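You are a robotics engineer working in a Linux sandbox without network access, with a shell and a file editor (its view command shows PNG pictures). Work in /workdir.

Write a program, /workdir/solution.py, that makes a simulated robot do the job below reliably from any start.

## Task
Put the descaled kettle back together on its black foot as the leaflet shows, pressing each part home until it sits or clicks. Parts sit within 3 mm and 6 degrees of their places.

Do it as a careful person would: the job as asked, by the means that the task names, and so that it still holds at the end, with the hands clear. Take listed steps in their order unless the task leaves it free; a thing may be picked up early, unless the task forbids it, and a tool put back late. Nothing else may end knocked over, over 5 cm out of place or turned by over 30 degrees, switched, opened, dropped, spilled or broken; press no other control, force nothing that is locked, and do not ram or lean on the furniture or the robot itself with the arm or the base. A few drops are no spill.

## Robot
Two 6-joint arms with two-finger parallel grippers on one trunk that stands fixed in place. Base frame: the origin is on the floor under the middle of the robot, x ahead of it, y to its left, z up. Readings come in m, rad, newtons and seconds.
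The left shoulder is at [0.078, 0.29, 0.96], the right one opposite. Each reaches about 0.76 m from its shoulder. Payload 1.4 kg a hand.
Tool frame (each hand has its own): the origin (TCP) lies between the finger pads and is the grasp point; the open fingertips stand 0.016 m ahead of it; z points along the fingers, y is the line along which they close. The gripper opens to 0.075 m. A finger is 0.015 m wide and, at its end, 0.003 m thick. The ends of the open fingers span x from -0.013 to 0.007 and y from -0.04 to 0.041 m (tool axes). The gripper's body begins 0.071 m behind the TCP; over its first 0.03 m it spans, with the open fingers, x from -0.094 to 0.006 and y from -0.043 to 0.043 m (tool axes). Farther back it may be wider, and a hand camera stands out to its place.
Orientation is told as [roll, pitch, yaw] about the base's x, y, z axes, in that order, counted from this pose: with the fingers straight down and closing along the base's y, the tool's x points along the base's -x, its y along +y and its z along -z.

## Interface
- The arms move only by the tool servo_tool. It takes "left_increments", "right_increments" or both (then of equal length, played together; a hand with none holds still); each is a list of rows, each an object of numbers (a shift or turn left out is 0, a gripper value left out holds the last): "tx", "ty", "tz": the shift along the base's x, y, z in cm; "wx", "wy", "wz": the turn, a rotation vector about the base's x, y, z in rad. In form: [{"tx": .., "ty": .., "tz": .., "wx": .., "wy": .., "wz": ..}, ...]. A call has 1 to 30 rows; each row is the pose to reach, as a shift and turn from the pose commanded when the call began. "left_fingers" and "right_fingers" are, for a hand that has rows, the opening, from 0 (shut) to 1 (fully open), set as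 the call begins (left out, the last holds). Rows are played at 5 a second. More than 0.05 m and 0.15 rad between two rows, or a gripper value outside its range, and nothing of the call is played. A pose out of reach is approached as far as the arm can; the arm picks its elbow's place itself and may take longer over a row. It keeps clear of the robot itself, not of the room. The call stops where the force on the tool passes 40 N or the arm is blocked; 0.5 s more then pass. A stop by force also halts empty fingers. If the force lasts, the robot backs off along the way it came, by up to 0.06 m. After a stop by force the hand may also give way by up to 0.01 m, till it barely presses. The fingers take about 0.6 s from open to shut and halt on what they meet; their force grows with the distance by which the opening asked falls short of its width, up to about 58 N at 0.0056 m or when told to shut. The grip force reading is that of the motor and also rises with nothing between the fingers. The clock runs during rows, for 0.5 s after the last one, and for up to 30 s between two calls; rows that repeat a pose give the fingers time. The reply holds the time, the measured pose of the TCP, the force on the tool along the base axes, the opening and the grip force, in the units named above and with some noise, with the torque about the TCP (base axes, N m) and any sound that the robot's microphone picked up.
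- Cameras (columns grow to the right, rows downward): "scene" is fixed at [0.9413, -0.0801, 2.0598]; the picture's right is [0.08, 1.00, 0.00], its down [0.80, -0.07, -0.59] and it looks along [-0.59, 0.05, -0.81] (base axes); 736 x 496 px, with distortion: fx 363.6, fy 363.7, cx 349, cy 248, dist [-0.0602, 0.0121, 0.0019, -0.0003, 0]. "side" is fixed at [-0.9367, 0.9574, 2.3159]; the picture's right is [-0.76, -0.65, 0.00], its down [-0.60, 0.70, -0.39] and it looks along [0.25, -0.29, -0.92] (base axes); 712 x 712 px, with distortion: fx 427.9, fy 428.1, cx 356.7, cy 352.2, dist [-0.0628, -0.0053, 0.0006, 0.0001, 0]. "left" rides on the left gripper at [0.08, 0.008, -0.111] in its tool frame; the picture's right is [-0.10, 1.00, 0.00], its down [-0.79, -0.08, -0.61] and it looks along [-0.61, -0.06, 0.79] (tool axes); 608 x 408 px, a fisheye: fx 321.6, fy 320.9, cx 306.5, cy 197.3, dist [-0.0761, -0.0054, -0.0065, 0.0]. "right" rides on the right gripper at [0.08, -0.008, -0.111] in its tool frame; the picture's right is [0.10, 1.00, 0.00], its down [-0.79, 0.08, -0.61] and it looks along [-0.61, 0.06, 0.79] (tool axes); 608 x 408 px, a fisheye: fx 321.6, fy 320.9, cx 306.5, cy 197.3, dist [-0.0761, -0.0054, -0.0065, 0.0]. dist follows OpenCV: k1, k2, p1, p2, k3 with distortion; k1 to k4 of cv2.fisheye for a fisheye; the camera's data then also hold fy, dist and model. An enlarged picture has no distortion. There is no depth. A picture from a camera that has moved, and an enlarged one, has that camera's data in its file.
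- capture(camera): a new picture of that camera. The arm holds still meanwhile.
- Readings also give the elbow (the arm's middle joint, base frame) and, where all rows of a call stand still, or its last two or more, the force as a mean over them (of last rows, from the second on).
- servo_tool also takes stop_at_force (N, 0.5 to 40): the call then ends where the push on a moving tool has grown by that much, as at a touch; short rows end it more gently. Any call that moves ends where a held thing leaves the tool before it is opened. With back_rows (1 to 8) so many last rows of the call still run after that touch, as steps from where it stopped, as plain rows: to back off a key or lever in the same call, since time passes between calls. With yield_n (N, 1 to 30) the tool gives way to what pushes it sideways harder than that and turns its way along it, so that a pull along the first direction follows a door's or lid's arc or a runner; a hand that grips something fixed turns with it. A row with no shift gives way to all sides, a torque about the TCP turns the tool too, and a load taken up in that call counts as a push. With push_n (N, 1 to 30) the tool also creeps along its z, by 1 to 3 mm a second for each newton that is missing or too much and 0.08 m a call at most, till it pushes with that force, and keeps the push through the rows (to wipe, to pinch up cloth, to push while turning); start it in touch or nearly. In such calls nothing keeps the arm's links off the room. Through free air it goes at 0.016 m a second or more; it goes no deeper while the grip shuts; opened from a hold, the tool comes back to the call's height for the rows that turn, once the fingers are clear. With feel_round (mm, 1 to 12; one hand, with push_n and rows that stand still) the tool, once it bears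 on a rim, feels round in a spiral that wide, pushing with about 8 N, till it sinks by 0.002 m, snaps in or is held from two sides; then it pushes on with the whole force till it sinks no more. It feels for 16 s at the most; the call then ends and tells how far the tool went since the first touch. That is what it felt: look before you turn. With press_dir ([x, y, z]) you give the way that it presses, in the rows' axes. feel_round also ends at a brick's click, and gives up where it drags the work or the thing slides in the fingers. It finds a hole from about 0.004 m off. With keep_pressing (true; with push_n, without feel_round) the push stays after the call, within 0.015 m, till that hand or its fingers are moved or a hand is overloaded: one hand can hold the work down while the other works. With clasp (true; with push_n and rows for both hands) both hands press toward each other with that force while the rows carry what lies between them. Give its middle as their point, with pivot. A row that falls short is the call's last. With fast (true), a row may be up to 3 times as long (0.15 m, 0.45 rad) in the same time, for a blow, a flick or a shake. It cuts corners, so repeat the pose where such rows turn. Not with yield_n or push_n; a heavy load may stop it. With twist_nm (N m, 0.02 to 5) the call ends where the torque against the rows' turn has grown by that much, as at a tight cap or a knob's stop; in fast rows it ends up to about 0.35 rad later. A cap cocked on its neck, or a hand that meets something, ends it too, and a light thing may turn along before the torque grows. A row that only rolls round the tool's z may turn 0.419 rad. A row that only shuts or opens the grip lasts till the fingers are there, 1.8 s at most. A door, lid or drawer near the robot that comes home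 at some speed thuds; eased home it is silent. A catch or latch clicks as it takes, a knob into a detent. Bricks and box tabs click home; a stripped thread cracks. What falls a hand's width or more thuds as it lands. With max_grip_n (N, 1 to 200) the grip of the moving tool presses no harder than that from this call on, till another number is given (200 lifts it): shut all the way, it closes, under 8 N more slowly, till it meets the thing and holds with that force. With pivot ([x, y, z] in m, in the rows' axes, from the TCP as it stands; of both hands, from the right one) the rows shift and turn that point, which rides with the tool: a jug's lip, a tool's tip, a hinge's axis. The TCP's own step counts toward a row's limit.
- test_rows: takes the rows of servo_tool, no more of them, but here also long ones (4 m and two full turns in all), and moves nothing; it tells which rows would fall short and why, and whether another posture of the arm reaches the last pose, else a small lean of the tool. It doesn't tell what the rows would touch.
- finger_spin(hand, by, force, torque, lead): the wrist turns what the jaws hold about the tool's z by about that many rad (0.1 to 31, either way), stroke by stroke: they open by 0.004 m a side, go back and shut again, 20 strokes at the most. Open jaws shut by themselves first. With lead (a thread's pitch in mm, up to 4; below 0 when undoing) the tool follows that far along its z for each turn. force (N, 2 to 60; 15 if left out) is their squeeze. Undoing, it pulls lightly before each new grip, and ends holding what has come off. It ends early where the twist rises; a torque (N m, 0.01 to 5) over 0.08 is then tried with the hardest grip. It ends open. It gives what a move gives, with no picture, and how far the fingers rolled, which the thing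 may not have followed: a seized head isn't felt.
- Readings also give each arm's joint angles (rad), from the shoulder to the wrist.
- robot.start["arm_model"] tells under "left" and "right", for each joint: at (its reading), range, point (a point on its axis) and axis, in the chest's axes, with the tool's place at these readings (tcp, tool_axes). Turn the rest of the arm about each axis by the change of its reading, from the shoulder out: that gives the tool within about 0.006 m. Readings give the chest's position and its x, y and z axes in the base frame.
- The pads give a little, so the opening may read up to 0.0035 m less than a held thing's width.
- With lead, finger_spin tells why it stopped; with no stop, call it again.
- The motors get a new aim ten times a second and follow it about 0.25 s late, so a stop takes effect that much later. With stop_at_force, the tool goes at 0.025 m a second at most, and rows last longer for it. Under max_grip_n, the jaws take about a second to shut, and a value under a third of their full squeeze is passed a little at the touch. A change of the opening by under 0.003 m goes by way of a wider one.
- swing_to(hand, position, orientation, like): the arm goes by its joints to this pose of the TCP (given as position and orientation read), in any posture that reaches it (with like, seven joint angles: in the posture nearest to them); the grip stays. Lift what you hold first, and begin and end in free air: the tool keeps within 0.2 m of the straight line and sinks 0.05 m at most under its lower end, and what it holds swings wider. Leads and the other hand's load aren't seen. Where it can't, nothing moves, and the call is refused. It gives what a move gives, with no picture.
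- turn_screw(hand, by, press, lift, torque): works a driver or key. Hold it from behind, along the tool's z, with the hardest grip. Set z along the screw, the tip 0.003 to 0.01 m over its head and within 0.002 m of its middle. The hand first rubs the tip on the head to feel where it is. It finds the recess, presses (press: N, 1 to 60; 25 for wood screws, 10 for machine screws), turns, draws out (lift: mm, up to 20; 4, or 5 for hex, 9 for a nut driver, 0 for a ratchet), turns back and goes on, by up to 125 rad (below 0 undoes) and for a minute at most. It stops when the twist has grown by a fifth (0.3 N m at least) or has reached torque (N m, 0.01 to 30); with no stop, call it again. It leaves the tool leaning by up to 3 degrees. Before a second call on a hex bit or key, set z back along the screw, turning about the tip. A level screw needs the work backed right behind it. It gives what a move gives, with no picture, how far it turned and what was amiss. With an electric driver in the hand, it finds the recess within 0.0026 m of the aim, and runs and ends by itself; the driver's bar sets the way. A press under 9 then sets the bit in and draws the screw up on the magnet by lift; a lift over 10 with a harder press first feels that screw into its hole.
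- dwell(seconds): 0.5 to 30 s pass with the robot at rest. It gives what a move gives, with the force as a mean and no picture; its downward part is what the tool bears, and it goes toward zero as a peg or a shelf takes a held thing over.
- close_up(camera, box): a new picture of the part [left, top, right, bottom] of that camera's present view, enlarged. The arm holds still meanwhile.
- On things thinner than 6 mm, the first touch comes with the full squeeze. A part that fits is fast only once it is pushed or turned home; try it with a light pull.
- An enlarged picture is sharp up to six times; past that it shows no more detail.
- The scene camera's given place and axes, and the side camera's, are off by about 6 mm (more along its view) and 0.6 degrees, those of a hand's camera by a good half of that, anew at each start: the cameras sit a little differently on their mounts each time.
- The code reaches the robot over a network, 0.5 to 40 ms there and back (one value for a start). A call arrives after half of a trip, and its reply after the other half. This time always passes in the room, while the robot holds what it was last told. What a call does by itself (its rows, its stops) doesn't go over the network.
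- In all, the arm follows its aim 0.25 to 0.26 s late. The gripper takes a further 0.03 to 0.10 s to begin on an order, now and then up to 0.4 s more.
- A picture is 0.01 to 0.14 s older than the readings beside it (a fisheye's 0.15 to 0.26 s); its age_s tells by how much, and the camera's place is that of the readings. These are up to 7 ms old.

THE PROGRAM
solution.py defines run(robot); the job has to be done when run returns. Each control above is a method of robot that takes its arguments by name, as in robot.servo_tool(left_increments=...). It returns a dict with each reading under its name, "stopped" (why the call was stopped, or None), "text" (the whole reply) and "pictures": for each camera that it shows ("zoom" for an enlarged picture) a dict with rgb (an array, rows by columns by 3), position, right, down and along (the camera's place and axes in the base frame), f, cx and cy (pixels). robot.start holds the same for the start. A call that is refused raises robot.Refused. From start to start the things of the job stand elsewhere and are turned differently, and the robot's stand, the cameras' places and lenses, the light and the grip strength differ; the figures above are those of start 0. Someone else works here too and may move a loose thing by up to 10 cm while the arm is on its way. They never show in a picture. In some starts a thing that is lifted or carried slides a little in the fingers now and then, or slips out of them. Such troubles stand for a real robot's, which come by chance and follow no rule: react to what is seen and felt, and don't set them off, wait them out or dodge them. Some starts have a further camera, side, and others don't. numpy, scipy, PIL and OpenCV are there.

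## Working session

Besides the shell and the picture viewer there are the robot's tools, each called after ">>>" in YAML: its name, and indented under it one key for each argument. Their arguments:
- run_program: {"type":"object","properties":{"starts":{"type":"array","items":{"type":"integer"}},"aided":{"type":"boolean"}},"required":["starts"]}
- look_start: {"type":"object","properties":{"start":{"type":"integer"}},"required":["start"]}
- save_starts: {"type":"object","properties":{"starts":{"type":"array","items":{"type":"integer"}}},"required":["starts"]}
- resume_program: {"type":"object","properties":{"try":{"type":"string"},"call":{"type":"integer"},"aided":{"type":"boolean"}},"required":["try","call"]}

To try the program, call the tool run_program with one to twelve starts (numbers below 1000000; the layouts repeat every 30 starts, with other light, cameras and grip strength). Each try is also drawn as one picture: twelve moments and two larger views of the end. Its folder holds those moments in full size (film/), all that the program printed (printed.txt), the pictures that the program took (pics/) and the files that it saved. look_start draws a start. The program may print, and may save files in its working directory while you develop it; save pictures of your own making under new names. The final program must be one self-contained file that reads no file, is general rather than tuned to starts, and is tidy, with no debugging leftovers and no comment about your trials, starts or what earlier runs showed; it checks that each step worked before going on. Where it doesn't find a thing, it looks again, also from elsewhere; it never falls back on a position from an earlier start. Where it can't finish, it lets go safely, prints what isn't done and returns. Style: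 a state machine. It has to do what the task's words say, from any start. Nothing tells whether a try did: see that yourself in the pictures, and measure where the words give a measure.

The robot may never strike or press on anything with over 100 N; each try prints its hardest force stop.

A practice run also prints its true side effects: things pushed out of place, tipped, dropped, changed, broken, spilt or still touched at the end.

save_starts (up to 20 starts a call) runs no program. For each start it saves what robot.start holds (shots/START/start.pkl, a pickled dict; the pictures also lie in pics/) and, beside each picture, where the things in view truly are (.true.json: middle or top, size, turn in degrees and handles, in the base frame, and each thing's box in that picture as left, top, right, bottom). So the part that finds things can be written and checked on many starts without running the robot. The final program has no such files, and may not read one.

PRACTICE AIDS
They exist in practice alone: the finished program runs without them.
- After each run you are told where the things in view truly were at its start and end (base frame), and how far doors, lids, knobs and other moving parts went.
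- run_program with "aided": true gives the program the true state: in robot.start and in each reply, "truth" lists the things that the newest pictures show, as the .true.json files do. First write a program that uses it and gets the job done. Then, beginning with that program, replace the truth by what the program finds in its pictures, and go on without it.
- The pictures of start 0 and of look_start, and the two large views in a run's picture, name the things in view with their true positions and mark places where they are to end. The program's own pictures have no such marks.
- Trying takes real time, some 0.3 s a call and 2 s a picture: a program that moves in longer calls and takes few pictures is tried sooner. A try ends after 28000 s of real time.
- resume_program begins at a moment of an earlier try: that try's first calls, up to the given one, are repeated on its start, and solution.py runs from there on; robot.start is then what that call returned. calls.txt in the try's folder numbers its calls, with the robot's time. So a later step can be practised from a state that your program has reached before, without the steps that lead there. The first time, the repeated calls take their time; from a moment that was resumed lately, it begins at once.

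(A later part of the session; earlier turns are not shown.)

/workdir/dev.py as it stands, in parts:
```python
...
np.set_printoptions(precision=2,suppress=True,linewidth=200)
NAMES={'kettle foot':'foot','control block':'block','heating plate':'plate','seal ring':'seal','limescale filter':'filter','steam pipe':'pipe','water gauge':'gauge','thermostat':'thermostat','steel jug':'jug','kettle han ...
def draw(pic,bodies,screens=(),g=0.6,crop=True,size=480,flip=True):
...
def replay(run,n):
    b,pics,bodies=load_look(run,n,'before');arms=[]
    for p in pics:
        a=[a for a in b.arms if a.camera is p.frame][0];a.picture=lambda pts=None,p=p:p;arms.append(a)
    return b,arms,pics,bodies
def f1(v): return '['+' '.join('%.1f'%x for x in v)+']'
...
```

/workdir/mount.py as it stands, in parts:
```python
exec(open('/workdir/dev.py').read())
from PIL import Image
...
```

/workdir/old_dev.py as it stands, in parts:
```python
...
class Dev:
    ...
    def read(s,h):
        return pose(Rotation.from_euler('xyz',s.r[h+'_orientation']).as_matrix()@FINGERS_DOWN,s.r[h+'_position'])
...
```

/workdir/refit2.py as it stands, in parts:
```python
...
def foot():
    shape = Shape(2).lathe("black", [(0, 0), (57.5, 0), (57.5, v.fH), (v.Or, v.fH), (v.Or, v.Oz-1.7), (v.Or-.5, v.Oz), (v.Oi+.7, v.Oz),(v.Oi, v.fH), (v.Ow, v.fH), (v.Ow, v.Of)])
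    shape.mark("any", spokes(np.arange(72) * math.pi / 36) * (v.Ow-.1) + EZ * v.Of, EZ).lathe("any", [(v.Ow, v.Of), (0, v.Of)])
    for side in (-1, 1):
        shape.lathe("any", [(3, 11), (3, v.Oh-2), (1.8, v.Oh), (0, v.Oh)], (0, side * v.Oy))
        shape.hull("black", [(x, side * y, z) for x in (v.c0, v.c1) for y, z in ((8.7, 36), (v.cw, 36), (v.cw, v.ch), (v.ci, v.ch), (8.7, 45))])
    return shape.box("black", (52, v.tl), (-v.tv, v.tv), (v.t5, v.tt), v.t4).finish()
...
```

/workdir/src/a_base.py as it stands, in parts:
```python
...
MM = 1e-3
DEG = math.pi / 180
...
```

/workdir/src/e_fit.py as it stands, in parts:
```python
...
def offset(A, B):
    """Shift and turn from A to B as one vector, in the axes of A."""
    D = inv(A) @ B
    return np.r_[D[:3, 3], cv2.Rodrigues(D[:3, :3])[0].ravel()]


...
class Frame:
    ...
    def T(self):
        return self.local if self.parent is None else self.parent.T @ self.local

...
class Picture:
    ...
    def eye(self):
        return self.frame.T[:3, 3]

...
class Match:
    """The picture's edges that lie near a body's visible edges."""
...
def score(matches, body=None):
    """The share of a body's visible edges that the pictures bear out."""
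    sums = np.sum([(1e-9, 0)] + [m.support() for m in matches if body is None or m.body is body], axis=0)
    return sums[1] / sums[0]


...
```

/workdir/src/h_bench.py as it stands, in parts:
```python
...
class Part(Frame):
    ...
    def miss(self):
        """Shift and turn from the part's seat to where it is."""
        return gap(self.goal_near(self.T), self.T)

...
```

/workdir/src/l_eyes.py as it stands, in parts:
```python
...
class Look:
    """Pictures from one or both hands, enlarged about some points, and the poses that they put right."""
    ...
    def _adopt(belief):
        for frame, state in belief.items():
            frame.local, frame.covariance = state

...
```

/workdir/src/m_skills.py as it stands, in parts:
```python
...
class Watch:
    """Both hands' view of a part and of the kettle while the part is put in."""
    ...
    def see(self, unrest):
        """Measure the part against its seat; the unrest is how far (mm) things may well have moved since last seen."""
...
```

View /tmp/a.png

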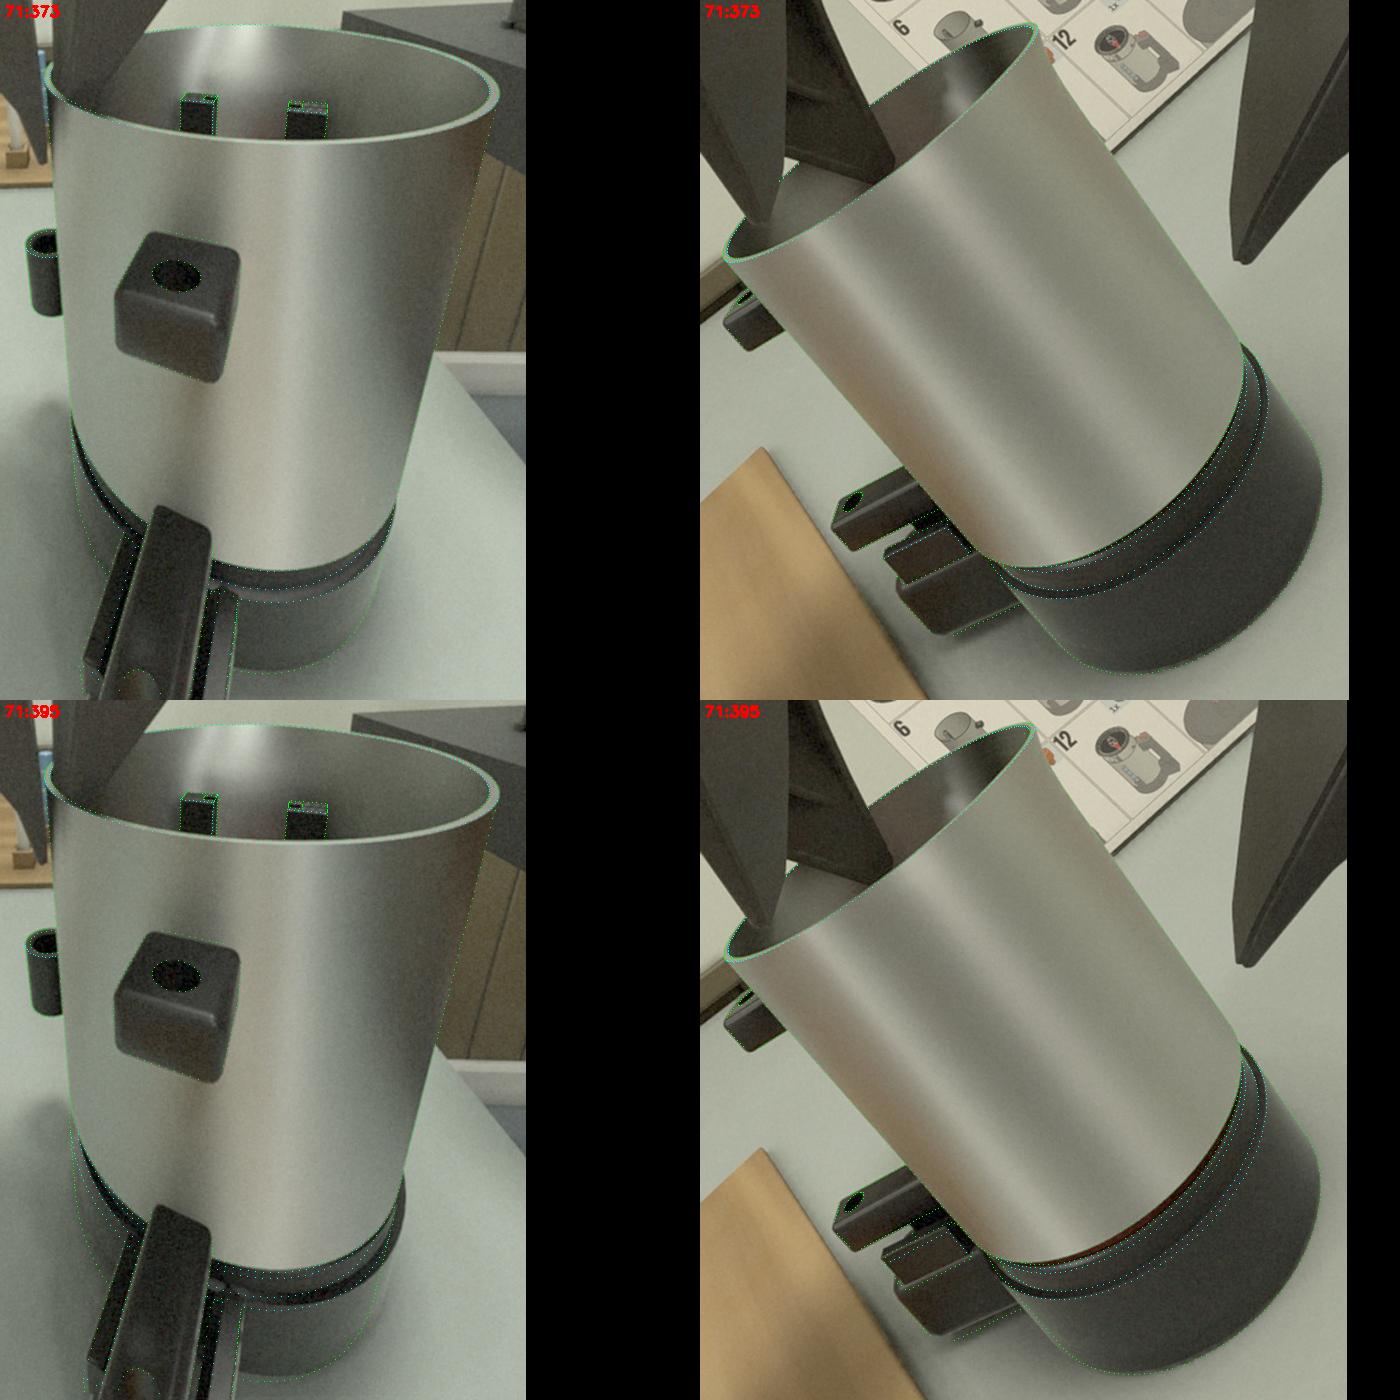

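```bash
cd /workdir && cat > /tmp/t8.py <<'E'
exec(open('/workdir/dev.py').read())
run='033_start71'
for n in (364,373,378,385,395,398,401,416):
    b,arms,pics,bodies=replay(run,n);w=Watch(b,arms[0],bodies[0]);w.arms=arms
    t=b.truth;print(n,'truth jug',t['steel jug'],'foot',t['kettle foot'])
    print('  tool sd',[f1(np.sqrt(np.diag(a.tool.covariance))/([MM]*3+[DEG]*3)) for a in arms],'foot sd',f1(np.sqrt(np.diag(b.foot.covariance))/([MM]*3+[DEG]*3)))
    old=Look._attempt
    def att(self,guess,reaches):
        old(self,guess,reaches);worth,bel=self.results[-1];self._adopt(bel)
        print('   ',reaches[0],'%.3f'%worth,[['%.2f'%score([Match(p,x,b.screens,MM)]) for x in bodies] for p in pics],'miss',f1(bodies[0].miss()[0]/MM),f1(bodies[0].miss()[1]/DEG),'tools',[f1(offset(np.eye(4),a.tool.local)/([MM]*3+[DEG]*3)) for a in arms],f1(b.foot.T[:3,3]/MM))
        self._adopt(self.before)
    Look._attempt=att
    w.see(0.3);Look._attempt=old
E
python3 /tmp/t8.py 2>&1 | cut -c1-330
```

```text
364 truth jug {'name': 'steel jug', 'centre': [0.404, -0.013, 0.873], 'size': [0.163, 0.138, 0.125], 'yaw': 67.0, 'tilt': 0, 'foot_top_z': [0.81, 0.936]} foot {'name': 'kettle foot', 'centre': [0.392, -0.011, 0.765], 'size': [0.158, 0.115, 0.05], 'yaw': 67.0, 'tilt': 0, 'foot_top_z': [0.74, 0.79]}
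  tool sd ['[1.9 1.9 1.9 0.3 0.3 0.3]', '[2.0 2.0 2.0 0.3 0.3 0.3]'] foot sd [0.4 0.4 0.1 0.0 0.0 0.1]
    3.5 0.751 [['0.74', '0.63'], ['0.83', '0.66']] miss [0.7 0.2 33.5] [-0.0 -0.4 -0.2] tools ['[0.6 -0.6 -0.2 0.0 0.1 0.2]', '[2.1 -3.2 1.5 -0.0 -0.2 -0.2]'] [377.3 -31.1 742.1]
    11 0.712 [['0.74', '0.63'], ['0.83', '0.66']] miss [0.7 0.2 33.5] [-0.0 -0.4 -0.2] tools ['[0.6 -0.6 -0.2 0.0 0.1 0.2]', '[2.1 -3.2 1.5 -0.0 -0.2 -0.2]'] [377.3 -31.1 742.1]
    8 0.706 [['0.74', '0.63'], ['0.83', '0.66']] miss [0.7 0.2 33.5] [-0.0 -0.5 -0.2] tools ['[0.6 0.0 -0.3 0.0 0.1 0.2]', '[1.6 -2.9 1.8 -0.0 -0.2 -0.2]'] [377.9 -31.0 742.1]
    5.5 0.706 [['0.74', '0.63'], ['0.83', '0.67']] miss [0.6 0.2 33.6] [-0.0 -0.5 -0.2] tools ['[0.6 0.2 -0.3 -0.0 0.1 0.2]', '[1.6 -3.0 2.0 -0.1 -0.2 -0.3]'] [378.1 -31.0 742.1]
    5.5 0.706 [['0.74', '0.63'], ['0.83', '0.67']] miss [0.6 0.2 33.6] [-0.0 -0.5 -0.2] tools ['[0.6 0.2 -0.3 -0.0 0.1 0.2]', '[1.6 -3.0 2.0 -0.1 -0.2 -0.3]'] [378.1 -31.0 742.1]
    5.5 0.672 [['0.74', '0.32'], ['0.82', '0.62']] miss [-3.8 0.3 37.4] [-0.2 -0.9 0.6] tools ['[-1.6 -0.2 -3.7 -0.3 -0.2 0.3]', '[0.7 -1.3 0.2 -0.2 -0.6 -0.5]'] [382.8 -31.6 742.0]
    5.5 0.665 [['0.75', '0.32'], ['0.83', '0.58']] miss [3.1 0.2 31.1] [-0.3 0.2 -2.0] tools ['[2.2 0.3 2.3 0.5 -0.1 -0.2]', '[1.8 -3.2 2.7 0.5 0.1 -0.3]'] [374.7 -31.6 742.1]
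    5.5 0.706 [['0.74', '0.63'], ['0.83', '0.66']] miss [0.7 0.2 33.5] [-0.0 -0.5 -0.2] tools ['[0.6 0.0 -0.3 0.0 0.1 0.2]', '[1.6 -2.9 1.8 -0.0 -0.2 -0.2]'] [377.8 -31.0 742.1]
    5.5 0.624 [['0.59', '0.65'], ['0.83', '0.67']] miss [0.8 0.1 33.3] [-0.3 -0.3 -1.0] tools ['[0.7 -0.1 0.2 -0.1 -0.1 -0.4]', '[1.8 -2.3 2.1 0.4 -0.4 -0.0]'] [377.6 -32.0 742.1]
    5.5 0.706 [['0.74', '0.63'], ['0.83', '0.66']] miss [0.7 0.2 33.5] [-0.0 -0.5 -0.2] tools ['[0.6 0.0 -0.3 0.0 0.1 0.2]', '[1.6 -2.9 1.8 -0.0 -0.2 -0.2]'] [377.8 -31.0 742.1]
    5.5 0.666 [['0.66', '0.61'], ['0.83', '0.67']] miss [0.8 0.2 33.4] [-0.2 -0.3 -0.6] tools ['[0.6 -0.1 0.0 -0.1 -0.0 -0.2]', '[1.7 -2.5 2.0 0.3 -0.3 -0.1]'] [377.7 -31.7 742.1]
373 truth jug {'name': 'steel jug', 'centre': [0.404, -0.013, 0.853], 'size': [0.163, 0.138, 0.125], 'yaw': 67.0, 'tilt': 0, 'foot_top_z': [0.791, 0.916]} foot {'name': 'kettle foot', 'centre': [0.392, -0.011, 0.765], 'size': [0.158, 0.115, 0.05], 'yaw': 67.0, 'tilt': 0, 'foot_top_z': [0.74, 0.79]}
  tool sd ['[1.6 1.6 1.5 0.3 0.3 0.3]', '[1.0 0.9 0.8 0.1 0.2 0.2]'] foot sd [1.0 1.0 0.1 0.0 0.0 0.2]
    3.5 0.719 [['0.75', '0.45'], ['0.77', '0.65']] miss [-0.3 0.6 14.7] [0.2 -0.1 0.2] tools ['[0.2 0.7 -1.2 -0.2 0.3 0.3]', '[1.8 -3.5 1.2 -0.1 -0.1 -0.2]'] [378.6 -30.9 742.2]
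    11 0.679 [['0.75', '0.45'], ['0.78', '0.65']] miss [-0.3 0.6 14.7] [0.2 -0.1 0.2] tools ['[0.2 0.7 -1.2 -0.1 0.3 0.3]', '[1.8 -3.5 1.2 -0.1 -0.1 -0.2]'] [378.6 -30.9 742.2]
    8 0.700 [['0.76', '0.45'], ['0.82', '0.68']] miss [0.1 0.4 14.1] [0.2 -0.3 0.4] tools ['[-0.1 0.8 -1.7 -0.2 0.3 0.3]', '[1.6 -3.1 1.3 -0.1 -0.2 -0.2]'] [378.4 -30.7 743.4]
    5.5 0.699 [['0.76', '0.47'], ['0.82', '0.68']] miss [0.2 0.4 13.8] [0.3 -0.4 0.5] tools ['[0.7 0.4 -0.5 -0.3 0.4 0.4]', '[2.5 -4.6 2.7 -0.3 -0.3 -0.2]'] [378.3 -30.4 742.1]
    5.5 0.699 [['0.76', '0.47'], ['0.82', '0.68']] miss [0.2 0.4 13.8] [0.3 -0.4 0.5] tools ['[0.7 0.4 -0.5 -0.3 0.4 0.4]', '[2.5 -4.6 2.7 -0.3 -0.3 -0.2]'] [378.3 -30.4 742.1]
    5.5 0.677 [['0.75', '0.29'], ['0.82', '0.62']] miss [-5.5 0.8 19.3] [0.4 -1.5 3.4] tools ['[-2.8 0.2 -5.9 -1.2 0.3 0.9]', '[1.9 -3.1 0.6 -1.0 -1.0 -0.4]'] [385.8 -30.8 742.0]
    5.5 0.676 [['0.76', '0.29'], ['0.82', '0.61']] miss [3.1 0.1 10.7] [-0.5 0.4 -2.6] tools ['[2.8 0.4 2.8 0.4 -0.2 -0.0]', '[2.7 -4.8 3.7 0.6 0.1 -0.5]'] [374.1 -31.5 742.1]
    5.5 0.700 [['0.76', '0.45'], ['0.82', '0.68']] miss [0.1 0.4 14.1] [0.2 -0.3 0.4] tools ['[-0.1 0.8 -1.7 -0.2 0.3 0.3]', '[1.6 -3.1 1.3 -0.1 -0.2 -0.2]'] [378.4 -30.7 743.4]
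    5.5 0.580 [['0.59', '0.44'], ['0.73', '0.68']] miss [0.1 0.4 14.0] [0.1 -0.2 -2.0] tools ['[0.0 0.9 -1.5 -0.1 0.2 0.3]', '[1.6 -3.1 1.3 -0.1 -0.2 -0.2]'] [378.3 -30.7 743.4]
    5.5 0.700 [['0.76', '0.45'], ['0.82', '0.68']] miss [0.1 0.4 14.1] [0.2 -0.3 0.4] tools ['[-0.1 0.8 -1.7 -0.2 0.3 0.3]', '[1.6 -3.1 1.3 -0.1 -0.2 -0.2]'] [378.4 -30.7 743.4]
    5.5 0.542 [['0.52', '0.44'], ['0.74', '0.69']] miss [-0.2 0.3 14.3] [0.1 -0.3 -15.7] tools ['[-0.1 0.8 -1.6 -0.0 0.2 0.4]', '[1.5 -3.3 1.2 -0.2 -0.1 -0.3]'] [378.5 -30.6 743.2]
378 truth jug {'name': 'steel jug', 'centre': [0.403, -0.013, 0.854], 'size': [0.163, 0.138, 0.125], 'yaw': 67.0, 'tilt': 0, 'foot_top_z': [0.791, 0.917]} foot {'name': 'kettle foot', 'centre': [0.392, -0.011, 0.765], 'size': [0.158, 0.115, 0.05], 'yaw': 67.0, 'tilt': 0, 'foot_top_z': [0.74, 0.79]}
  tool sd ['[1.1 1.2 1.1 0.2 0.2 0.2]', '[0.7 0.7 0.5 0.1 0.1 0.1]'] foot sd [0.7 0.7 0.1 0.0 0.0 0.2]
    3.5 0.697 [['0.74', '0.49'], ['0.70', '0.65']] miss [-0.8 -0.2 16.0] [0.1 0.0 0.3] tools ['[-0.3 0.9 -1.4 -0.1 0.3 0.1]', '[1.5 -3.0 1.0 -0.0 -0.0 -0.1]'] [379.1 -30.6 742.3]
    11 0.657 [['0.74', '0.49'], ['0.71', '0.64']] miss [-0.8 -0.2 16.0] [0.1 0.0 0.3] tools ['[-0.3 0.9 -1.4 -0.1 0.3 0.1]', '[1.5 -3.0 1.0 -0.0 -0.0 -0.1]'] [379.1 -30.6 742.3]
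    8 0.697 [['0.76', '0.51'], ['0.81', '0.64']] miss [-0.5 -0.5 15.2] [0.0 -0.0 0.5] tools ['[-0.5 0.7 -1.9 -0.0 0.3 0.1]', '[1.4 -2.7 1.1 -0.1 -0.1 -0.1]'] [378.5 -30.3 743.8]
    5.5 0.708 [['0.76', '0.51'], ['0.83', '0.64']] miss [-0.3 -0.5 14.7] [0.1 0.1 0.5] tools ['[0.5 0.4 -0.2 0.0 0.3 0.1]', '[2.2 -4.0 2.6 -0.1 -0.1 -0.1]'] [378.1 -30.4 742.2]
    5.5 0.709 [['0.76', '0.51'], ['0.83', '0.64']] miss [-0.3 -0.5 14.7] [0.1 0.1 0.5] tools ['[0.5 0.4 -0.2 0.0 0.3 0.1]', '[2.2 -4.0 2.6 -0.1 -0.1 -0.1]'] [378.1 -30.4 742.2]
    5.5 0.664 [['0.76', '0.26'], ['0.83', '0.62']] miss [-5.3 -0.0 19.5] [0.2 -0.4 2.0] tools ['[-2.2 0.2 -4.5 -0.4 0.4 0.2]', '[1.1 -2.0 0.1 -0.4 -0.5 -0.1]'] [383.7 -30.8 742.1]
    5.5 0.680 [['0.76', '0.32'], ['0.83', '0.51']] miss [3.3 -0.3 10.6] [-0.0 1.1 -2.5] tools ['[3.3 0.6 4.0 0.9 0.4 -0.4]', '[2.4 -4.8 4.2 0.6 0.6 0.0]'] [372.9 -30.6 742.3]
    5.5 0.697 [['0.76', '0.51'], ['0.81', '0.64']] miss [-0.5 -0.5 15.2] [0.0 -0.0 0.5] tools ['[-0.5 0.7 -1.9 -0.0 0.3 0.1]', '[1.4 -2.7 1.1 -0.1 -0.1 -0.1]'] [378.5 -30.3 743.7]
    5.5 0.592 [['0.59', '0.49'], ['0.72', '0.65']] miss [-0.5 -0.5 15.1] [-0.0 0.0 -1.8] tools ['[-0.5 0.8 -1.8 0.0 0.3 0.1]', '[1.4 -2.9 1.1 -0.1 -0.1 -0.1]'] [378.5 -30.3 743.7]
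    5.5 0.697 [['0.76', '0.51'], ['0.81', '0.64']] miss [-0.5 -0.5 15.2] [0.0 -0.0 0.5] tools ['[-0.5 0.7 -1.9 -0.0 0.3 0.1]', '[1.4 -2.7 1.1 -0.1 -0.1 -0.1]'] [378.5 -30.3 743.7]
    5.5 0.543 [['0.53', '0.49'], ['0.75', '0.65']] miss [-0.7 -0.5 15.4] [0.0 -0.0 -15.9] tools ['[-0.6 0.7 -1.9 0.0 0.3 0.2]', '[1.3 -2.9 1.1 -0.1 -0.1 -0.2]'] [378.7 -30.3 743.6]
385 truth jug {'name': 'steel jug', 'centre': [0.405, -0.013, 0.854], 'size': [0.163, 0.138, 0.125], 'yaw': 66.0, 'tilt': 0, 'foot_top_z': [0.791, 0.917]} foot {'name': 'kettle foot', 'centre': [0.392, -0.011, 0.765], 'size': [0.158, 0.115, 0.05], 'yaw': 67.0, 'tilt': 0, 'foot_top_z': [0.74, 0.79]}
  tool sd ['[1.2 1.3 1.2 0.2 0.2 0.2]', '[0.5 0.5 0.4 0.1 0.1 0.1]'] foot sd [0.5 0.5 0.1 0.0 0.0 0.1]
    3.5 0.721 [['0.75', '0.41'], ['0.80', '0.59']] miss [-0.7 0.6 16.8] [0.1 -0.4 -1.7] tools ['[-0.9 0.8 -2.5 0.1 0.4 0.4]', '[1.4 -2.7 0.4 -0.0 -0.0 -0.0]'] [380.1 -30.4 742.4]
    11 0.675 [['0.75', '0.41'], ['0.78', '0.59']] miss [-0.5 0.6 16.6] [0.1 -0.4 -1.5] tools ['[-0.8 1.0 -2.4 0.2 0.3 0.5]', '[1.3 -2.7 0.4 -0.0 0.0 -0.1]'] [380.0 -30.4 742.4]
    8 0.693 [['0.75', '0.48'], ['0.80', '0.61']] miss [1.3 0.6 14.8] [0.1 -0.5 -0.5] tools ['[-0.6 1.5 -2.6 -0.1 0.5 0.2]', '[1.0 -2.5 0.8 -0.0 -0.0 -0.1]'] [378.8 -30.1 744.3]
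    5.5 0.698 [['0.76', '0.47'], ['0.82', '0.62']] miss [1.5 0.5 14.3] [0.2 -0.5 -0.4] tools ['[0.5 0.9 -0.5 -0.0 0.4 0.2]', '[2.0 -4.3 2.5 -0.0 -0.0 -0.1]'] [378.1 -30.4 742.4]
    5.5 0.698 [['0.76', '0.47'], ['0.82', '0.62']] miss [1.5 0.5 14.3] [0.2 -0.5 -0.4] tools ['[0.5 0.9 -0.5 -0.0 0.4 0.2]', '[2.0 -4.3 2.5 -0.0 -0.0 -0.1]'] [378.2 -30.4 742.4]
    5.5 0.659 [['0.76', '0.25'], ['0.82', '0.58']] miss [-5.0 1.1 20.7] [0.2 -1.3 2.0] tools ['[-3.2 0.7 -6.3 -0.7 0.4 0.5]', '[0.7 -1.8 -0.7 -0.5 -0.6 -0.3]'] [385.8 -31.0 742.3]
    5.5 0.687 [['0.76', '0.35'], ['0.82', '0.59']] miss [3.3 0.5 12.3] [-0.5 0.2 -2.5] tools ['[2.0 0.9 1.8 0.6 -0.0 -0.2]', '[2.0 -4.1 2.9 0.8 0.2 -0.4]'] [375.2 -31.6 742.4]
    5.5 0.693 [['0.75', '0.48'], ['0.80', '0.61']] miss [1.3 0.6 14.8] [0.1 -0.5 -0.5] tools ['[-0.6 1.5 -2.6 -0.1 0.5 0.2]', '[1.0 -2.5 0.8 -0.0 0.0 -0.1]'] [378.8 -30.1 744.3]
    5.5 0.575 [['0.59', '0.48'], ['0.71', '0.62']] miss [1.3 0.5 14.8] [0.1 -0.5 -2.6] tools ['[-0.6 1.6 -2.4 0.0 0.4 0.3]', '[1.0 -2.6 0.8 -0.1 0.0 -0.1]'] [378.9 -30.1 744.2]
    5.5 0.693 [['0.75', '0.48'], ['0.80', '0.61']] miss [1.3 0.6 14.8] [0.1 -0.5 -0.5] tools ['[-0.6 1.5 -2.6 -0.1 0.5 0.2]', '[1.0 -2.5 0.8 -0.0 0.0 -0.1]'] [378.8 -30.1 744.3]
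    5.5 0.527 [['0.51', '0.48'], ['0.74', '0.61']] miss [1.1 0.5 15.0] [0.1 -0.5 -16.4] tools ['[-0.7 1.6 -2.6 0.0 0.4 0.3]', '[1.0 -2.6 0.8 -0.1 0.0 -0.1]'] [378.9 -30.1 744.1]
395 truth jug {'name': 'steel jug', 'centre': [0.406, -0.013, 0.853], 'size': [0.163, 0.138, 0.125], 'yaw': 68.0, 'tilt': 1, 'foot_top_z': [0.789, 0.916]} foot {'name': 'kettle foot', 'centre': [0.392, -0.011, 0.765], 'size': [0.158, 0.115, 0.05], 'yaw': 67.0, 'tilt': 0, 'foot_top_z': [0.74, 0.79]}
  tool sd ['[1.5 1.5 1.4 0.3 0.3 0.3]', '[0.4 0.4 0.3 0.1 0.1 0.1]'] foot sd [0.3 0.3 0.1 0.0 0.0 0.1]
    3.5 0.723 [['0.76', '0.42'], ['0.79', '0.60']] miss [-0.3 -0.4 16.5] [-0.2 0.0 -0.5] tools ['[-1.5 1.4 -3.3 0.1 0.4 0.4]', '[1.4 -2.2 0.1 0.0 -0.0 0.0]'] [381.0 -30.2 742.5]
    11 0.682 [['0.76', '0.42'], ['0.79', '0.60']] miss [-0.3 -0.4 16.5] [-0.2 0.0 -0.5] tools ['[-1.5 1.5 -3.3 0.1 0.4 0.4]', '[1.4 -2.2 0.1 0.0 -0.0 0.0]'] [381.0 -30.2 742.5]
    8 0.687 [['0.76', '0.44'], ['0.79', '0.63']] miss [0.8 -0.7 15.1] [-0.4 0.1 0.2] tools ['[-1.6 1.8 -3.2 0.4 0.3 0.6]', '[1.0 -2.1 0.3 -0.0 0.0 -0.1]'] [380.1 -29.8 744.1]
    5.5 0.699 [['0.77', '0.53'], ['0.82', '0.61']] miss [2.5 -0.7 13.2] [-0.2 0.2 1.1] tools ['[0.4 1.1 -0.3 0.2 0.4 0.2]', '[2.4 -4.1 2.4 0.2 0.0 -0.0]'] [377.5 -30.3 742.5]
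    5.5 0.698 [['0.76', '0.43'], ['0.82', '0.65']] miss [1.1 -0.8 14.6] [-0.6 0.3 0.3] tools ['[-0.1 1.0 -1.3 0.5 -0.0 0.3]', '[1.8 -3.3 1.3 0.4 0.1 -0.4]'] [378.7 -30.7 742.4]
    5.5 0.670 [['0.77', '0.26'], ['0.83', '0.57']] miss [-5.1 -0.7 20.7] [-0.3 -1.0 1.7] tools ['[-4.1 0.8 -7.3 -0.7 0.0 0.7]', '[1.2 -1.7 -1.0 -0.5 -0.8 -0.4]'] [387.0 -30.7 742.3]
    5.5 0.688 [['0.77', '0.39'], ['0.83', '0.61']] miss [4.2 -0.7 11.3] [-1.0 0.8 -1.5] tools ['[1.9 1.1 2.0 0.8 -0.3 -0.2]', '[2.4 -3.9 2.8 1.1 0.2 -0.4]'] [374.8 -31.7 742.5]
    5.5 0.696 [['0.77', '0.45'], ['0.82', '0.60']] miss [0.2 -0.6 15.7] [-0.3 0.0 -0.2] tools ['[-1.5 1.6 -3.5 0.2 0.3 0.4]', '[1.1 -2.0 0.3 -0.0 -0.0 -0.1]'] [380.6 -29.9 743.6]
    5.5 0.588 [['0.59', '0.41'], ['0.73', '0.66']] miss [0.2 -0.7 15.5] [-0.5 0.1 -3.1] tools ['[-2.0 1.7 -3.0 0.6 0.3 1.0]', '[0.9 -2.3 0.3 -0.1 0.1 -0.2]'] [380.6 -29.8 743.7]
    5.5 0.696 [['0.77', '0.45'], ['0.82', '0.60']] miss [0.2 -0.6 15.7] [-0.3 0.0 -0.2] tools ['[-1.5 1.6 -3.5 0.2 0.3 0.4]', '[1.1 -2.0 0.3 -0.0 -0.0 -0.1]'] [380.6 -29.9 743.6]
    5.5 0.588 [['0.59', '0.41'], ['0.73', '0.66']] miss [0.2 -0.7 15.5] [-0.5 0.1 -3.1] tools ['[-2.0 1.7 -3.0 0.6 0.3 1.0]', '[0.9 -2.3 0.3 -0.1 0.1 -0.2]'] [380.6 -29.8 743.7]
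398 truth jug {'name': 'steel jug', 'centre': [0.407, -0.014, 0.848], 'size': [0.163, 0.138, 0.125], 'yaw': 69.0, 'tilt': 1, 'foot_top_z': [0.784, 0.912]} foot {'name': 'kettle foot', 'centre': [0.392, -0.011, 0.765], 'size': [0.158, 0.115, 0.05], 'yaw': 67.0, 'tilt': 0, 'foot_top_z': [0.74, 0.79]}
  tool sd ['[2.0 2.0 2.0 0.3 0.3 0.3]', '[0.3 0.3 0.2 0.1 0.1 0.1]'] foot sd [0.3 0.3 0.1 0.0 0.0 0.1]
    3.5 0.699 [['0.76', '0.38'], ['0.79', '0.55']] miss [-0.3 -0.6 12.6] [0.7 1.0 0.2] tools ['[-1.9 1.7 -4.5 0.2 0.4 0.3]', '[1.3 -1.8 -0.0 0.0 -0.0 0.0]'] [381.7 -30.1 742.6]
    11 0.659 [['0.76', '0.39'], ['0.79', '0.55']] miss [-0.3 -0.6 12.6] [0.7 1.0 0.2] tools ['[-1.9 1.6 -4.5 0.2 0.4 0.3]', '[1.3 -1.8 -0.0 0.0 -0.0 0.0]'] [381.7 -30.1 742.6]
    8 0.675 [['0.75', '0.51'], ['0.78', '0.65']] miss [2.6 -1.0 9.7] [0.5 0.8 2.0] tools ['[-1.8 2.1 -4.6 0.0 0.4 0.2]', '[1.1 -1.7 0.3 0.0 -0.0 -0.0]'] [379.1 -29.5 745.4]
    5.5 0.704 [['0.76', '0.47'], ['0.82', '0.66']] miss [2.9 -1.2 8.9] [-0.2 1.2 0.3] tools ['[-0.0 1.3 -0.9 0.4 -0.4 0.1]', '[2.5 -3.9 2.8 0.6 -0.3 -0.5]'] [378.1 -31.5 742.6]
    5.5 0.709 [['0.76', '0.51'], ['0.83', '0.66']] miss [2.9 -1.0 9.0] [0.5 0.9 2.2] tools ['[-0.3 1.4 -1.3 0.0 0.2 0.2]', '[2.7 -4.4 3.0 0.1 -0.3 -0.1]'] [378.6 -30.6 742.6]
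    5.5 0.667 [['0.76', '0.32'], ['0.82', '0.58']] miss [-2.2 -0.7 14.1] [0.6 -0.2 2.5] tools ['[-3.6 1.2 -6.3 -0.8 0.1 0.7]', '[2.3 -3.1 1.1 -0.5 -1.0 -0.3]'] [385.4 -30.9 742.5]
    5.5 0.706 [['0.76', '0.48'], ['0.83', '0.62']] miss [2.9 -1.1 8.9] [0.1 1.0 -2.9] tools ['[-0.2 1.3 -1.1 0.2 -0.2 0.1]', '[2.7 -4.0 2.8 0.4 -0.3 -0.3]'] [378.3 -31.2 742.6]
    5.5 0.673 [['0.76', '0.44'], ['0.79', '0.62']] miss [1.3 -1.0 10.7] [0.4 0.9 1.2] tools ['[-2.1 1.9 -4.4 0.4 0.3 0.5]', '[1.1 -1.8 0.2 -0.0 -0.0 -0.0]'] [380.2 -29.6 744.5]
    5.5 0.343 [['0.45', '0.42'], ['0.23', '0.66']] miss [1.8 1.6 3.6] [3.7 -1.1 0.6] tools ['[-2.2 -0.1 -1.6 -0.2 0.6 1.7]', '[0.9 -1.8 0.1 -0.0 0.0 -0.1]'] [381.1 -29.6 743.7]
    5.5 0.676 [['0.75', '0.50'], ['0.78', '0.66']] miss [2.5 -1.0 9.8] [0.4 0.8 2.0] tools ['[-1.9 2.0 -4.6 0.0 0.4 0.2]', '[1.1 -1.7 0.3 0.0 -0.1 -0.0]'] [379.2 -29.5 745.3]
    5.5 0.592 [['0.58', '0.42'], ['0.82', '0.64']] miss [0.7 -0.9 11.4] [0.5 0.8 2.8] tools ['[-3.1 1.6 -4.1 0.8 0.3 1.4]', '[0.9 -2.0 0.1 -0.0 0.0 -0.1]'] [380.7 -29.6 744.1]
401 truth jug {'name': 'steel jug', 'centre': [0.407, -0.012, 0.85], 'size': [0.163, 0.138, 0.125], 'yaw': 69.0, 'tilt': 0, 'foot_top_z': [0.787, 0.913]} foot {'name': 'kettle foot', 'centre': [0.392, -0.011, 0.765], 'size': [0.158, 0.115, 0.05], 'yaw': 67.0, 'tilt': 0, 'foot_top_z': [0.74, 0.79]}
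  tool sd ['[2.0 2.0 2.0 0.3 0.3 0.3]', '[0.3 0.3 0.2 0.1 0.1 0.1]'] foot sd [0.3 0.3 0.1 0.0 0.0 0.2]
    3.5 0.726 [['0.77', '0.37'], ['0.81', '0.50']] miss [0.3 0.7 14.5] [-0.0 -0.4 -0.6] tools ['[-2.1 1.6 -4.7 0.1 0.4 0.4]', '[1.1 -1.5 -0.0 0.0 -0.1 0.0]'] [382.7 -30.0 742.7]
    11 0.685 [['0.77', '0.37'], ['0.81', '0.50']] miss [0.3 0.6 14.5] [-0.0 -0.4 -0.6] tools ['[-2.1 1.6 -4.7 0.1 0.4 0.4]', '[1.1 -1.5 -0.0 0.0 -0.1 0.0]'] [382.7 -30.0 742.7]
    8 0.689 [['0.77', '0.42'], ['0.79', '0.62']] miss [2.5 0.4 12.4] [-0.1 -0.6 0.8] tools ['[-2.2 2.1 -4.6 0.1 0.4 0.5]', '[0.9 -1.5 0.2 -0.0 -0.0 -0.0]'] [380.8 -29.6 744.7]
    5.5 0.698 [['0.77', '0.53'], ['0.81', '0.69']] miss [4.4 0.2 10.3] [0.0 -0.5 2.0] tools ['[0.1 1.6 -1.3 -0.0 0.4 0.3]', '[2.5 -4.3 3.1 -0.0 -0.1 -0.1]'] [378.8 -29.6 742.7]
    5.5 0.700 [['0.77', '0.52'], ['0.81', '0.70']] miss [4.4 0.2 10.4] [-0.0 -0.5 1.9] tools ['[0.1 1.6 -1.3 -0.1 0.4 0.4]', '[2.6 -4.4 3.2 -0.1 -0.1 -0.1]'] [379.0 -29.7 742.7]
    5.5 0.690 [['0.77', '0.30'], ['0.81', '0.60']] miss [-1.5 0.4 16.1] [-0.0 -1.8 2.0] tools ['[-3.7 1.5 -6.8 -1.0 0.2 0.9]', '[2.1 -3.1 1.3 -0.8 -1.0 -0.4]'] [386.8 -30.0 742.6]
    5.5 0.698 [['0.77', '0.47'], ['0.81', '0.68']] miss [4.3 0.1 10.4] [-0.3 -0.6 -2.3] tools ['[0.1 1.5 -1.3 -0.1 0.1 0.3]', '[2.7 -4.2 3.2 0.2 -0.3 -0.3]'] [379.0 -30.3 742.7]
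    5.5 0.698 [['0.77', '0.41'], ['0.81', '0.59']] miss [1.7 0.4 13.0] [-0.1 -0.6 0.3] tools ['[-2.1 1.9 -4.8 0.0 0.4 0.3]', '[0.9 -1.5 0.1 -0.0 -0.0 -0.0]'] [381.4 -29.7 744.2]
    5.5 0.517 [['0.54', '0.39'], ['0.72', '0.59']] miss [1.3 0.2 13.3] [-0.1 -0.5 -15.7] tools ['[-2.6 2.0 -4.2 0.5 0.3 0.9]', '[0.8 -1.6 0.1 -0.1 0.0 -0.1]'] [381.7 -29.6 743.9]
    5.5 0.698 [['0.77', '0.41'], ['0.81', '0.59']] miss [1.7 0.4 13.0] [-0.1 -0.6 0.3] tools ['[-2.1 1.9 -4.8 0.0 0.4 0.3]', '[0.9 -1.5 0.1 -0.0 -0.0 -0.0]'] [381.4 -29.7 744.2]
    5.5 0.517 [['0.54', '0.39'], ['0.72', '0.59']] miss [1.3 0.2 13.3] [-0.1 -0.5 -15.7] tools ['[-2.6 2.0 -4.2 0.5 0.3 0.9]', '[0.8 -1.6 0.1 -0.1 0.0 -0.1]'] [381.7 -29.6 743.9]
416 truth jug {'name': 'steel jug', 'centre': [0.407, -0.012, 0.85], 'size': [0.163, 0.138, 0.125], 'yaw': 70.0, 'tilt': 1, 'foot_top_z': [0.787, 0.914]} foot {'name': 'kettle foot', 'centre': [0.392, -0.011, 0.765], 'size': [0.158, 0.115, 0.05], 'yaw': 67.0, 'tilt': 0, 'foot_top_z': [0.74, 0.79]}
  tool sd ['[0.7 0.7 0.7 0.1 0.1 0.2]', '[0.3 0.3 0.2 0.1 0.1 0.1]'] foot sd [0.2 0.2 0.1 0.0 0.0 0.1]
    3.5 0.722 [['0.77', '0.36'], ['0.82', '0.49']] miss [-0.8 0.2 15.9] [-0.2 -0.3 0.5] tools ['[-2.7 1.9 -5.8 0.0 0.5 0.1]', '[0.7 -0.8 -0.1 -0.0 -0.0 -0.0]'] [384.5 -29.9 742.8]
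    11 0.681 [['0.77', '0.35'], ['0.82', '0.49']] miss [-0.8 0.1 15.9] [-0.2 -0.3 0.5] tools ['[-2.7 1.9 -5.8 0.0 0.5 0.1]', '[0.6 -0.8 -0.1 -0.0 -0.0 -0.0]'] [384.4 -29.9 742.8]
    8 0.686 [['0.76', '0.39'], ['0.80', '0.54']] miss [1.4 0.1 14.0] [-0.3 -0.4 1.9] tools ['[-2.7 2.3 -5.6 0.1 0.5 0.2]', '[0.5 -0.8 0.0 -0.0 -0.0 -0.0]'] [382.5 -29.7 744.6]
    5.5 0.674 [['0.76', '0.35'], ['0.79', '0.64']] miss [2.9 -0.3 12.1] [-0.6 -0.5 2.7] tools ['[-0.6 1.9 -2.6 0.2 0.1 0.4]', '[2.1 -3.7 2.9 -0.0 -0.2 -0.5]'] [381.0 -29.9 742.8]
    5.5 0.683 [['0.77', '0.37'], ['0.81', '0.59']] miss [2.2 -0.3 12.9] [-0.5 -0.8 2.3] tools ['[-1.4 1.8 -3.5 -0.2 0.1 0.4]', '[2.3 -3.6 2.9 -0.2 -0.5 -0.4]'] [382.4 -30.1 742.8]
    5.5 0.668 [['0.77', '0.26'], ['0.82', '0.49']] miss [-2.9 0.5 17.4] [-0.2 -0.8 2.7] tools ['[-3.9 1.6 -7.3 -0.3 0.4 0.4]', '[0.7 -0.9 -0.3 -0.3 -0.4 -0.1]'] [387.3 -30.4 742.7]
    5.5 0.693 [['0.77', '0.49'], ['0.82', '0.66']] miss [4.6 -0.6 10.7] [-0.6 -0.6 -1.2] tools ['[-0.2 1.9 -1.5 -0.1 0.1 0.2]', '[2.8 -4.4 4.0 0.1 -0.4 -0.3]'] [379.8 -30.2 742.9]
    5.5 0.685 [['0.76', '0.39'], ['0.80', '0.53']] miss [1.3 0.2 14.0] [-0.3 -0.4 1.8] tools ['[-2.7 2.3 -5.6 0.1 0.5 0.2]', '[0.5 -0.8 0.0 -0.0 -0.0 -0.0]'] [382.6 -29.7 744.5]
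    5.5 0.563 [['0.59', '0.40'], ['0.70', '0.52']] miss [1.2 0.1 14.0] [-0.3 -0.3 -1.3] tools ['[-2.7 2.4 -5.5 0.1 0.5 0.2]', '[0.5 -0.9 0.0 -0.0 -0.0 -0.0]'] [382.7 -29.8 744.4]
    5.5 0.685 [['0.76', '0.39'], ['0.80', '0.53']] miss [1.3 0.2 14.0] [-0.3 -0.4 1.8] tools ['[-2.7 2.3 -5.6 0.1 0.5 0.2]', '[0.5 -0.8 0.0 -0.0 -0.0 -0.0]'] [382.6 -29.7 744.5]
    5.5 0.521 [['0.55', '0.34'], ['0.74', '0.55']] miss [0.4 -0.2 14.8] [-0.3 -0.4 -13.8] tools ['[-2.8 2.1 -5.5 0.1 0.4 0.3]', '[0.5 -0.9 0.0 -0.0 -0.0 -0.0]'] [383.3 -29.5 743.8]
```

```bash
cd /workdir && cat land2.py; cat /tmp/t6.py; python3 /tmp/t5.py 033; sed -n '/^def frames_of/,/^def save/p' src/y_dev.py
```

```text
import re,glob,sys,numpy as np,collections
rows=[];att=collections.defaultdict(list)
for f in sorted(glob.glob('/workdir/runs/*/log.txt')):
    if f.split('/')[3][:3] not in sys.argv[1:]: continue
    st=None;pre=None;pend=None
    for l in open(f):
        m=re.match(r'(.*) ([lr])\d+\.\d\[.* (\d+)/\d+\] pinch',l)
        if m: arm=m[2];lean=int(m[3])
        if l.startswith('=='):
            if st=='PUT_IN': att[part].append(k)
            st=l.split()[1];part=re.sub('first |second ','',l.split('  call')[0].split(' ',2)[2]) if st=='PUT_IN' else None;k=0;pend=None;done=False
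        if st!='PUT_IN': continue
        m=re.search(r'MISS \[(.*?)\] \[(.*?)\]',l)
        if m:
            v=np.array(m[1].split()+m[2].split(),float)
            if pend is not None: rows.append((f.split('/')[3],part,arm,lean,pend,pre,v,sh));pend=None
            pre=v
        m=re.match(r'  (bear 0|rub).*short \[(.*)\]',l)
        if m and pre is not None:
            pend=m[1];sh=np.array(m[2].split(),float)
            if pend!='rub' and pre[2]>dict(jug=11).get(part,7.5): k+=1
for p,v in att.items(): print(p,sorted(collections.Counter(v).items()))
np.set_printoptions(precision=1,suppress=True,linewidth=200)
E={'jug':11,'control block':14,'thermostat':8,'heating plate':10,'seal ring':7,'steam pipe':26,'limescale filter':36,'water gauge':26,'handle':11,'switch block':9,'rocker cap':8,'pilot lens':8,'lid':8,'knob':14}
for p,e in E.items():
    R=[r for r in rows if r[1]==p and r[4]=='rub'];ok=[r[6][2]<max(.7*e,e-4) for r in R]
    print(p,'rubs',len(R),'ok',sum(ok))
for r in rows:
    if r[1]=='jug' and r[0]!='032_start65': print(r[0][1:3]+r[0][9:],r[2],r[3],r[4][0],r[5][:3],'->',r[6][:5],r[7])
exec(open('/workdir/dev.py').read())
for run in sorted(os.listdir('/workdir/runs')):
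    if run[:3] not in sys.argv[1:] and run not in sys.argv[1:]: continue
    for f in sorted(glob.glob(rundir(run)+'/look_*.pkl')):
        D=pickle.load(open(f,'rb'))
        if D['bodies']!=['jug','foot'] or len(D['pics'])<2: continue
        b,pics,bodies=load_look(run,int(f[-8:-4]));foot=b.foot
        if not foot.seated: continue
        T=foot.local;e=heading(T)/DEG-D['truth']['kettle foot']['yaw'];S=[];t=time.time();hs=np.arange(-9,9.1,1.)
        for h in hs:
            foot.local=T@upright(yaw=(h-e)*DEG)
            S.append([Match(p,foot,b.screens,.8*MM).support() for p in pics])
        S=np.array(S);tot=S[...,1].sum(1)/S[...,0].sum(1);each=S[...,1]/(S[...,0]+1e-9);far=np.abs(hs-hs[tot.argmax()])>2
        print(run[1:3]+run[9:],f[-8:-4],'est %.1f best %d margin %.3f each %s'%(e,hs[tot.argmax()],tot.max()-tot[far].max(),hs[each.argmax(0)]),'%.1fs'%(time.time()-t));break
3370  b:000011 t:1111111111 p:01111 r:111111 j:11111
3371  b:-1-100-1 t:00000-1-1-100-1-1 p:-1-1-1-1-1 r:-1-1-1-1-1 j:-1-1-10112222223223333333222-1-1-2-20
3372  b:00001 t:111111111111 p:1111 r:0101 j:111111
3373  b:00111 t:111111111111 p:11111 r:0011 j:01111
3374  b:-10000 t:111111110100 p:00000 r:0000 j:-11000
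3375  b:00000 t:0000000000001 p:0000 r:000010 j:00000
3376  b:0000 t:00000000000 p:00000 r:00000 j:0-10-10-10-10-10-11-10-11-9-9-12-12-12-12-11-11-11-11-11-11-8-8-8-8-3222
3377  b:0000000 t:00000000000000 p:0000 r:00000 j:0000000
3378  b:00000 t:000000000000 p:00000 r:0000 j:00000
3379  b:00000 t:-10000-1-1-1-1-100 p:-1-1-1-1 r:-10-1-1-1-1 j:0-1-10
def frames_of(b):
    F = {'rack': b.boards[0], 'board': b.boards[1]}
    F.update({p.name: p for p in b.parts})
    for a in b.arms: F.update({a.name + k: f for k, f in dict(flange=a.flange, tool=a.tool, camera=a.camera, f0=a.fingers[0], f1=a.fingers[1]).items()})
    return F
PLAIN = (int, float, bool, str, np.ndarray, np.floating, np.bool_, type(None), Counter)
def state_of(b):
    F = frames_of(b); N = {id(f): k for k, f in F.items()}
    S = {k: ({x: v for x, v in vars(f).items() if isinstance(v, PLAIN) and x not in ('seat', 'parent', 'shape', 'host')}, N.get(id(f.parent))) for k, f in F.items()}
    A = [({x: v for x, v in vars(a).items() if isinstance(v, PLAIN) and x != 'held'}, {k: v for k, v in a.reply.items() if k != 'pictures'}, a.held and a.held.name) for a in b.arms]
    for x, a in zip(A, b.arms): x[0]['_lag'] = vars(a.lag)
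    return pickle.loads(pickle.dumps((S, A, dict(site=b.site, spurned={p.name: p.spurned for p in b.parts}))))
def restore(b, st):
    F = frames_of(b)
    for k, (v, par) in st[0].items(): vars(F[k]).update(v); F[k].parent = F.get(par)
    if len(st) > 2:
        b.site = st[2]['site']
        for p in b.parts: p.spurned = st[2]['spurned'][p.name]
    for a, (v, r, h) in zip(b.arms, st[1]): vars(a).update(v); a.reply = r; a.held = F.get(h); vars(a.lag).update(v.get('_lag', {}))
def save(b, tag, **more):
```

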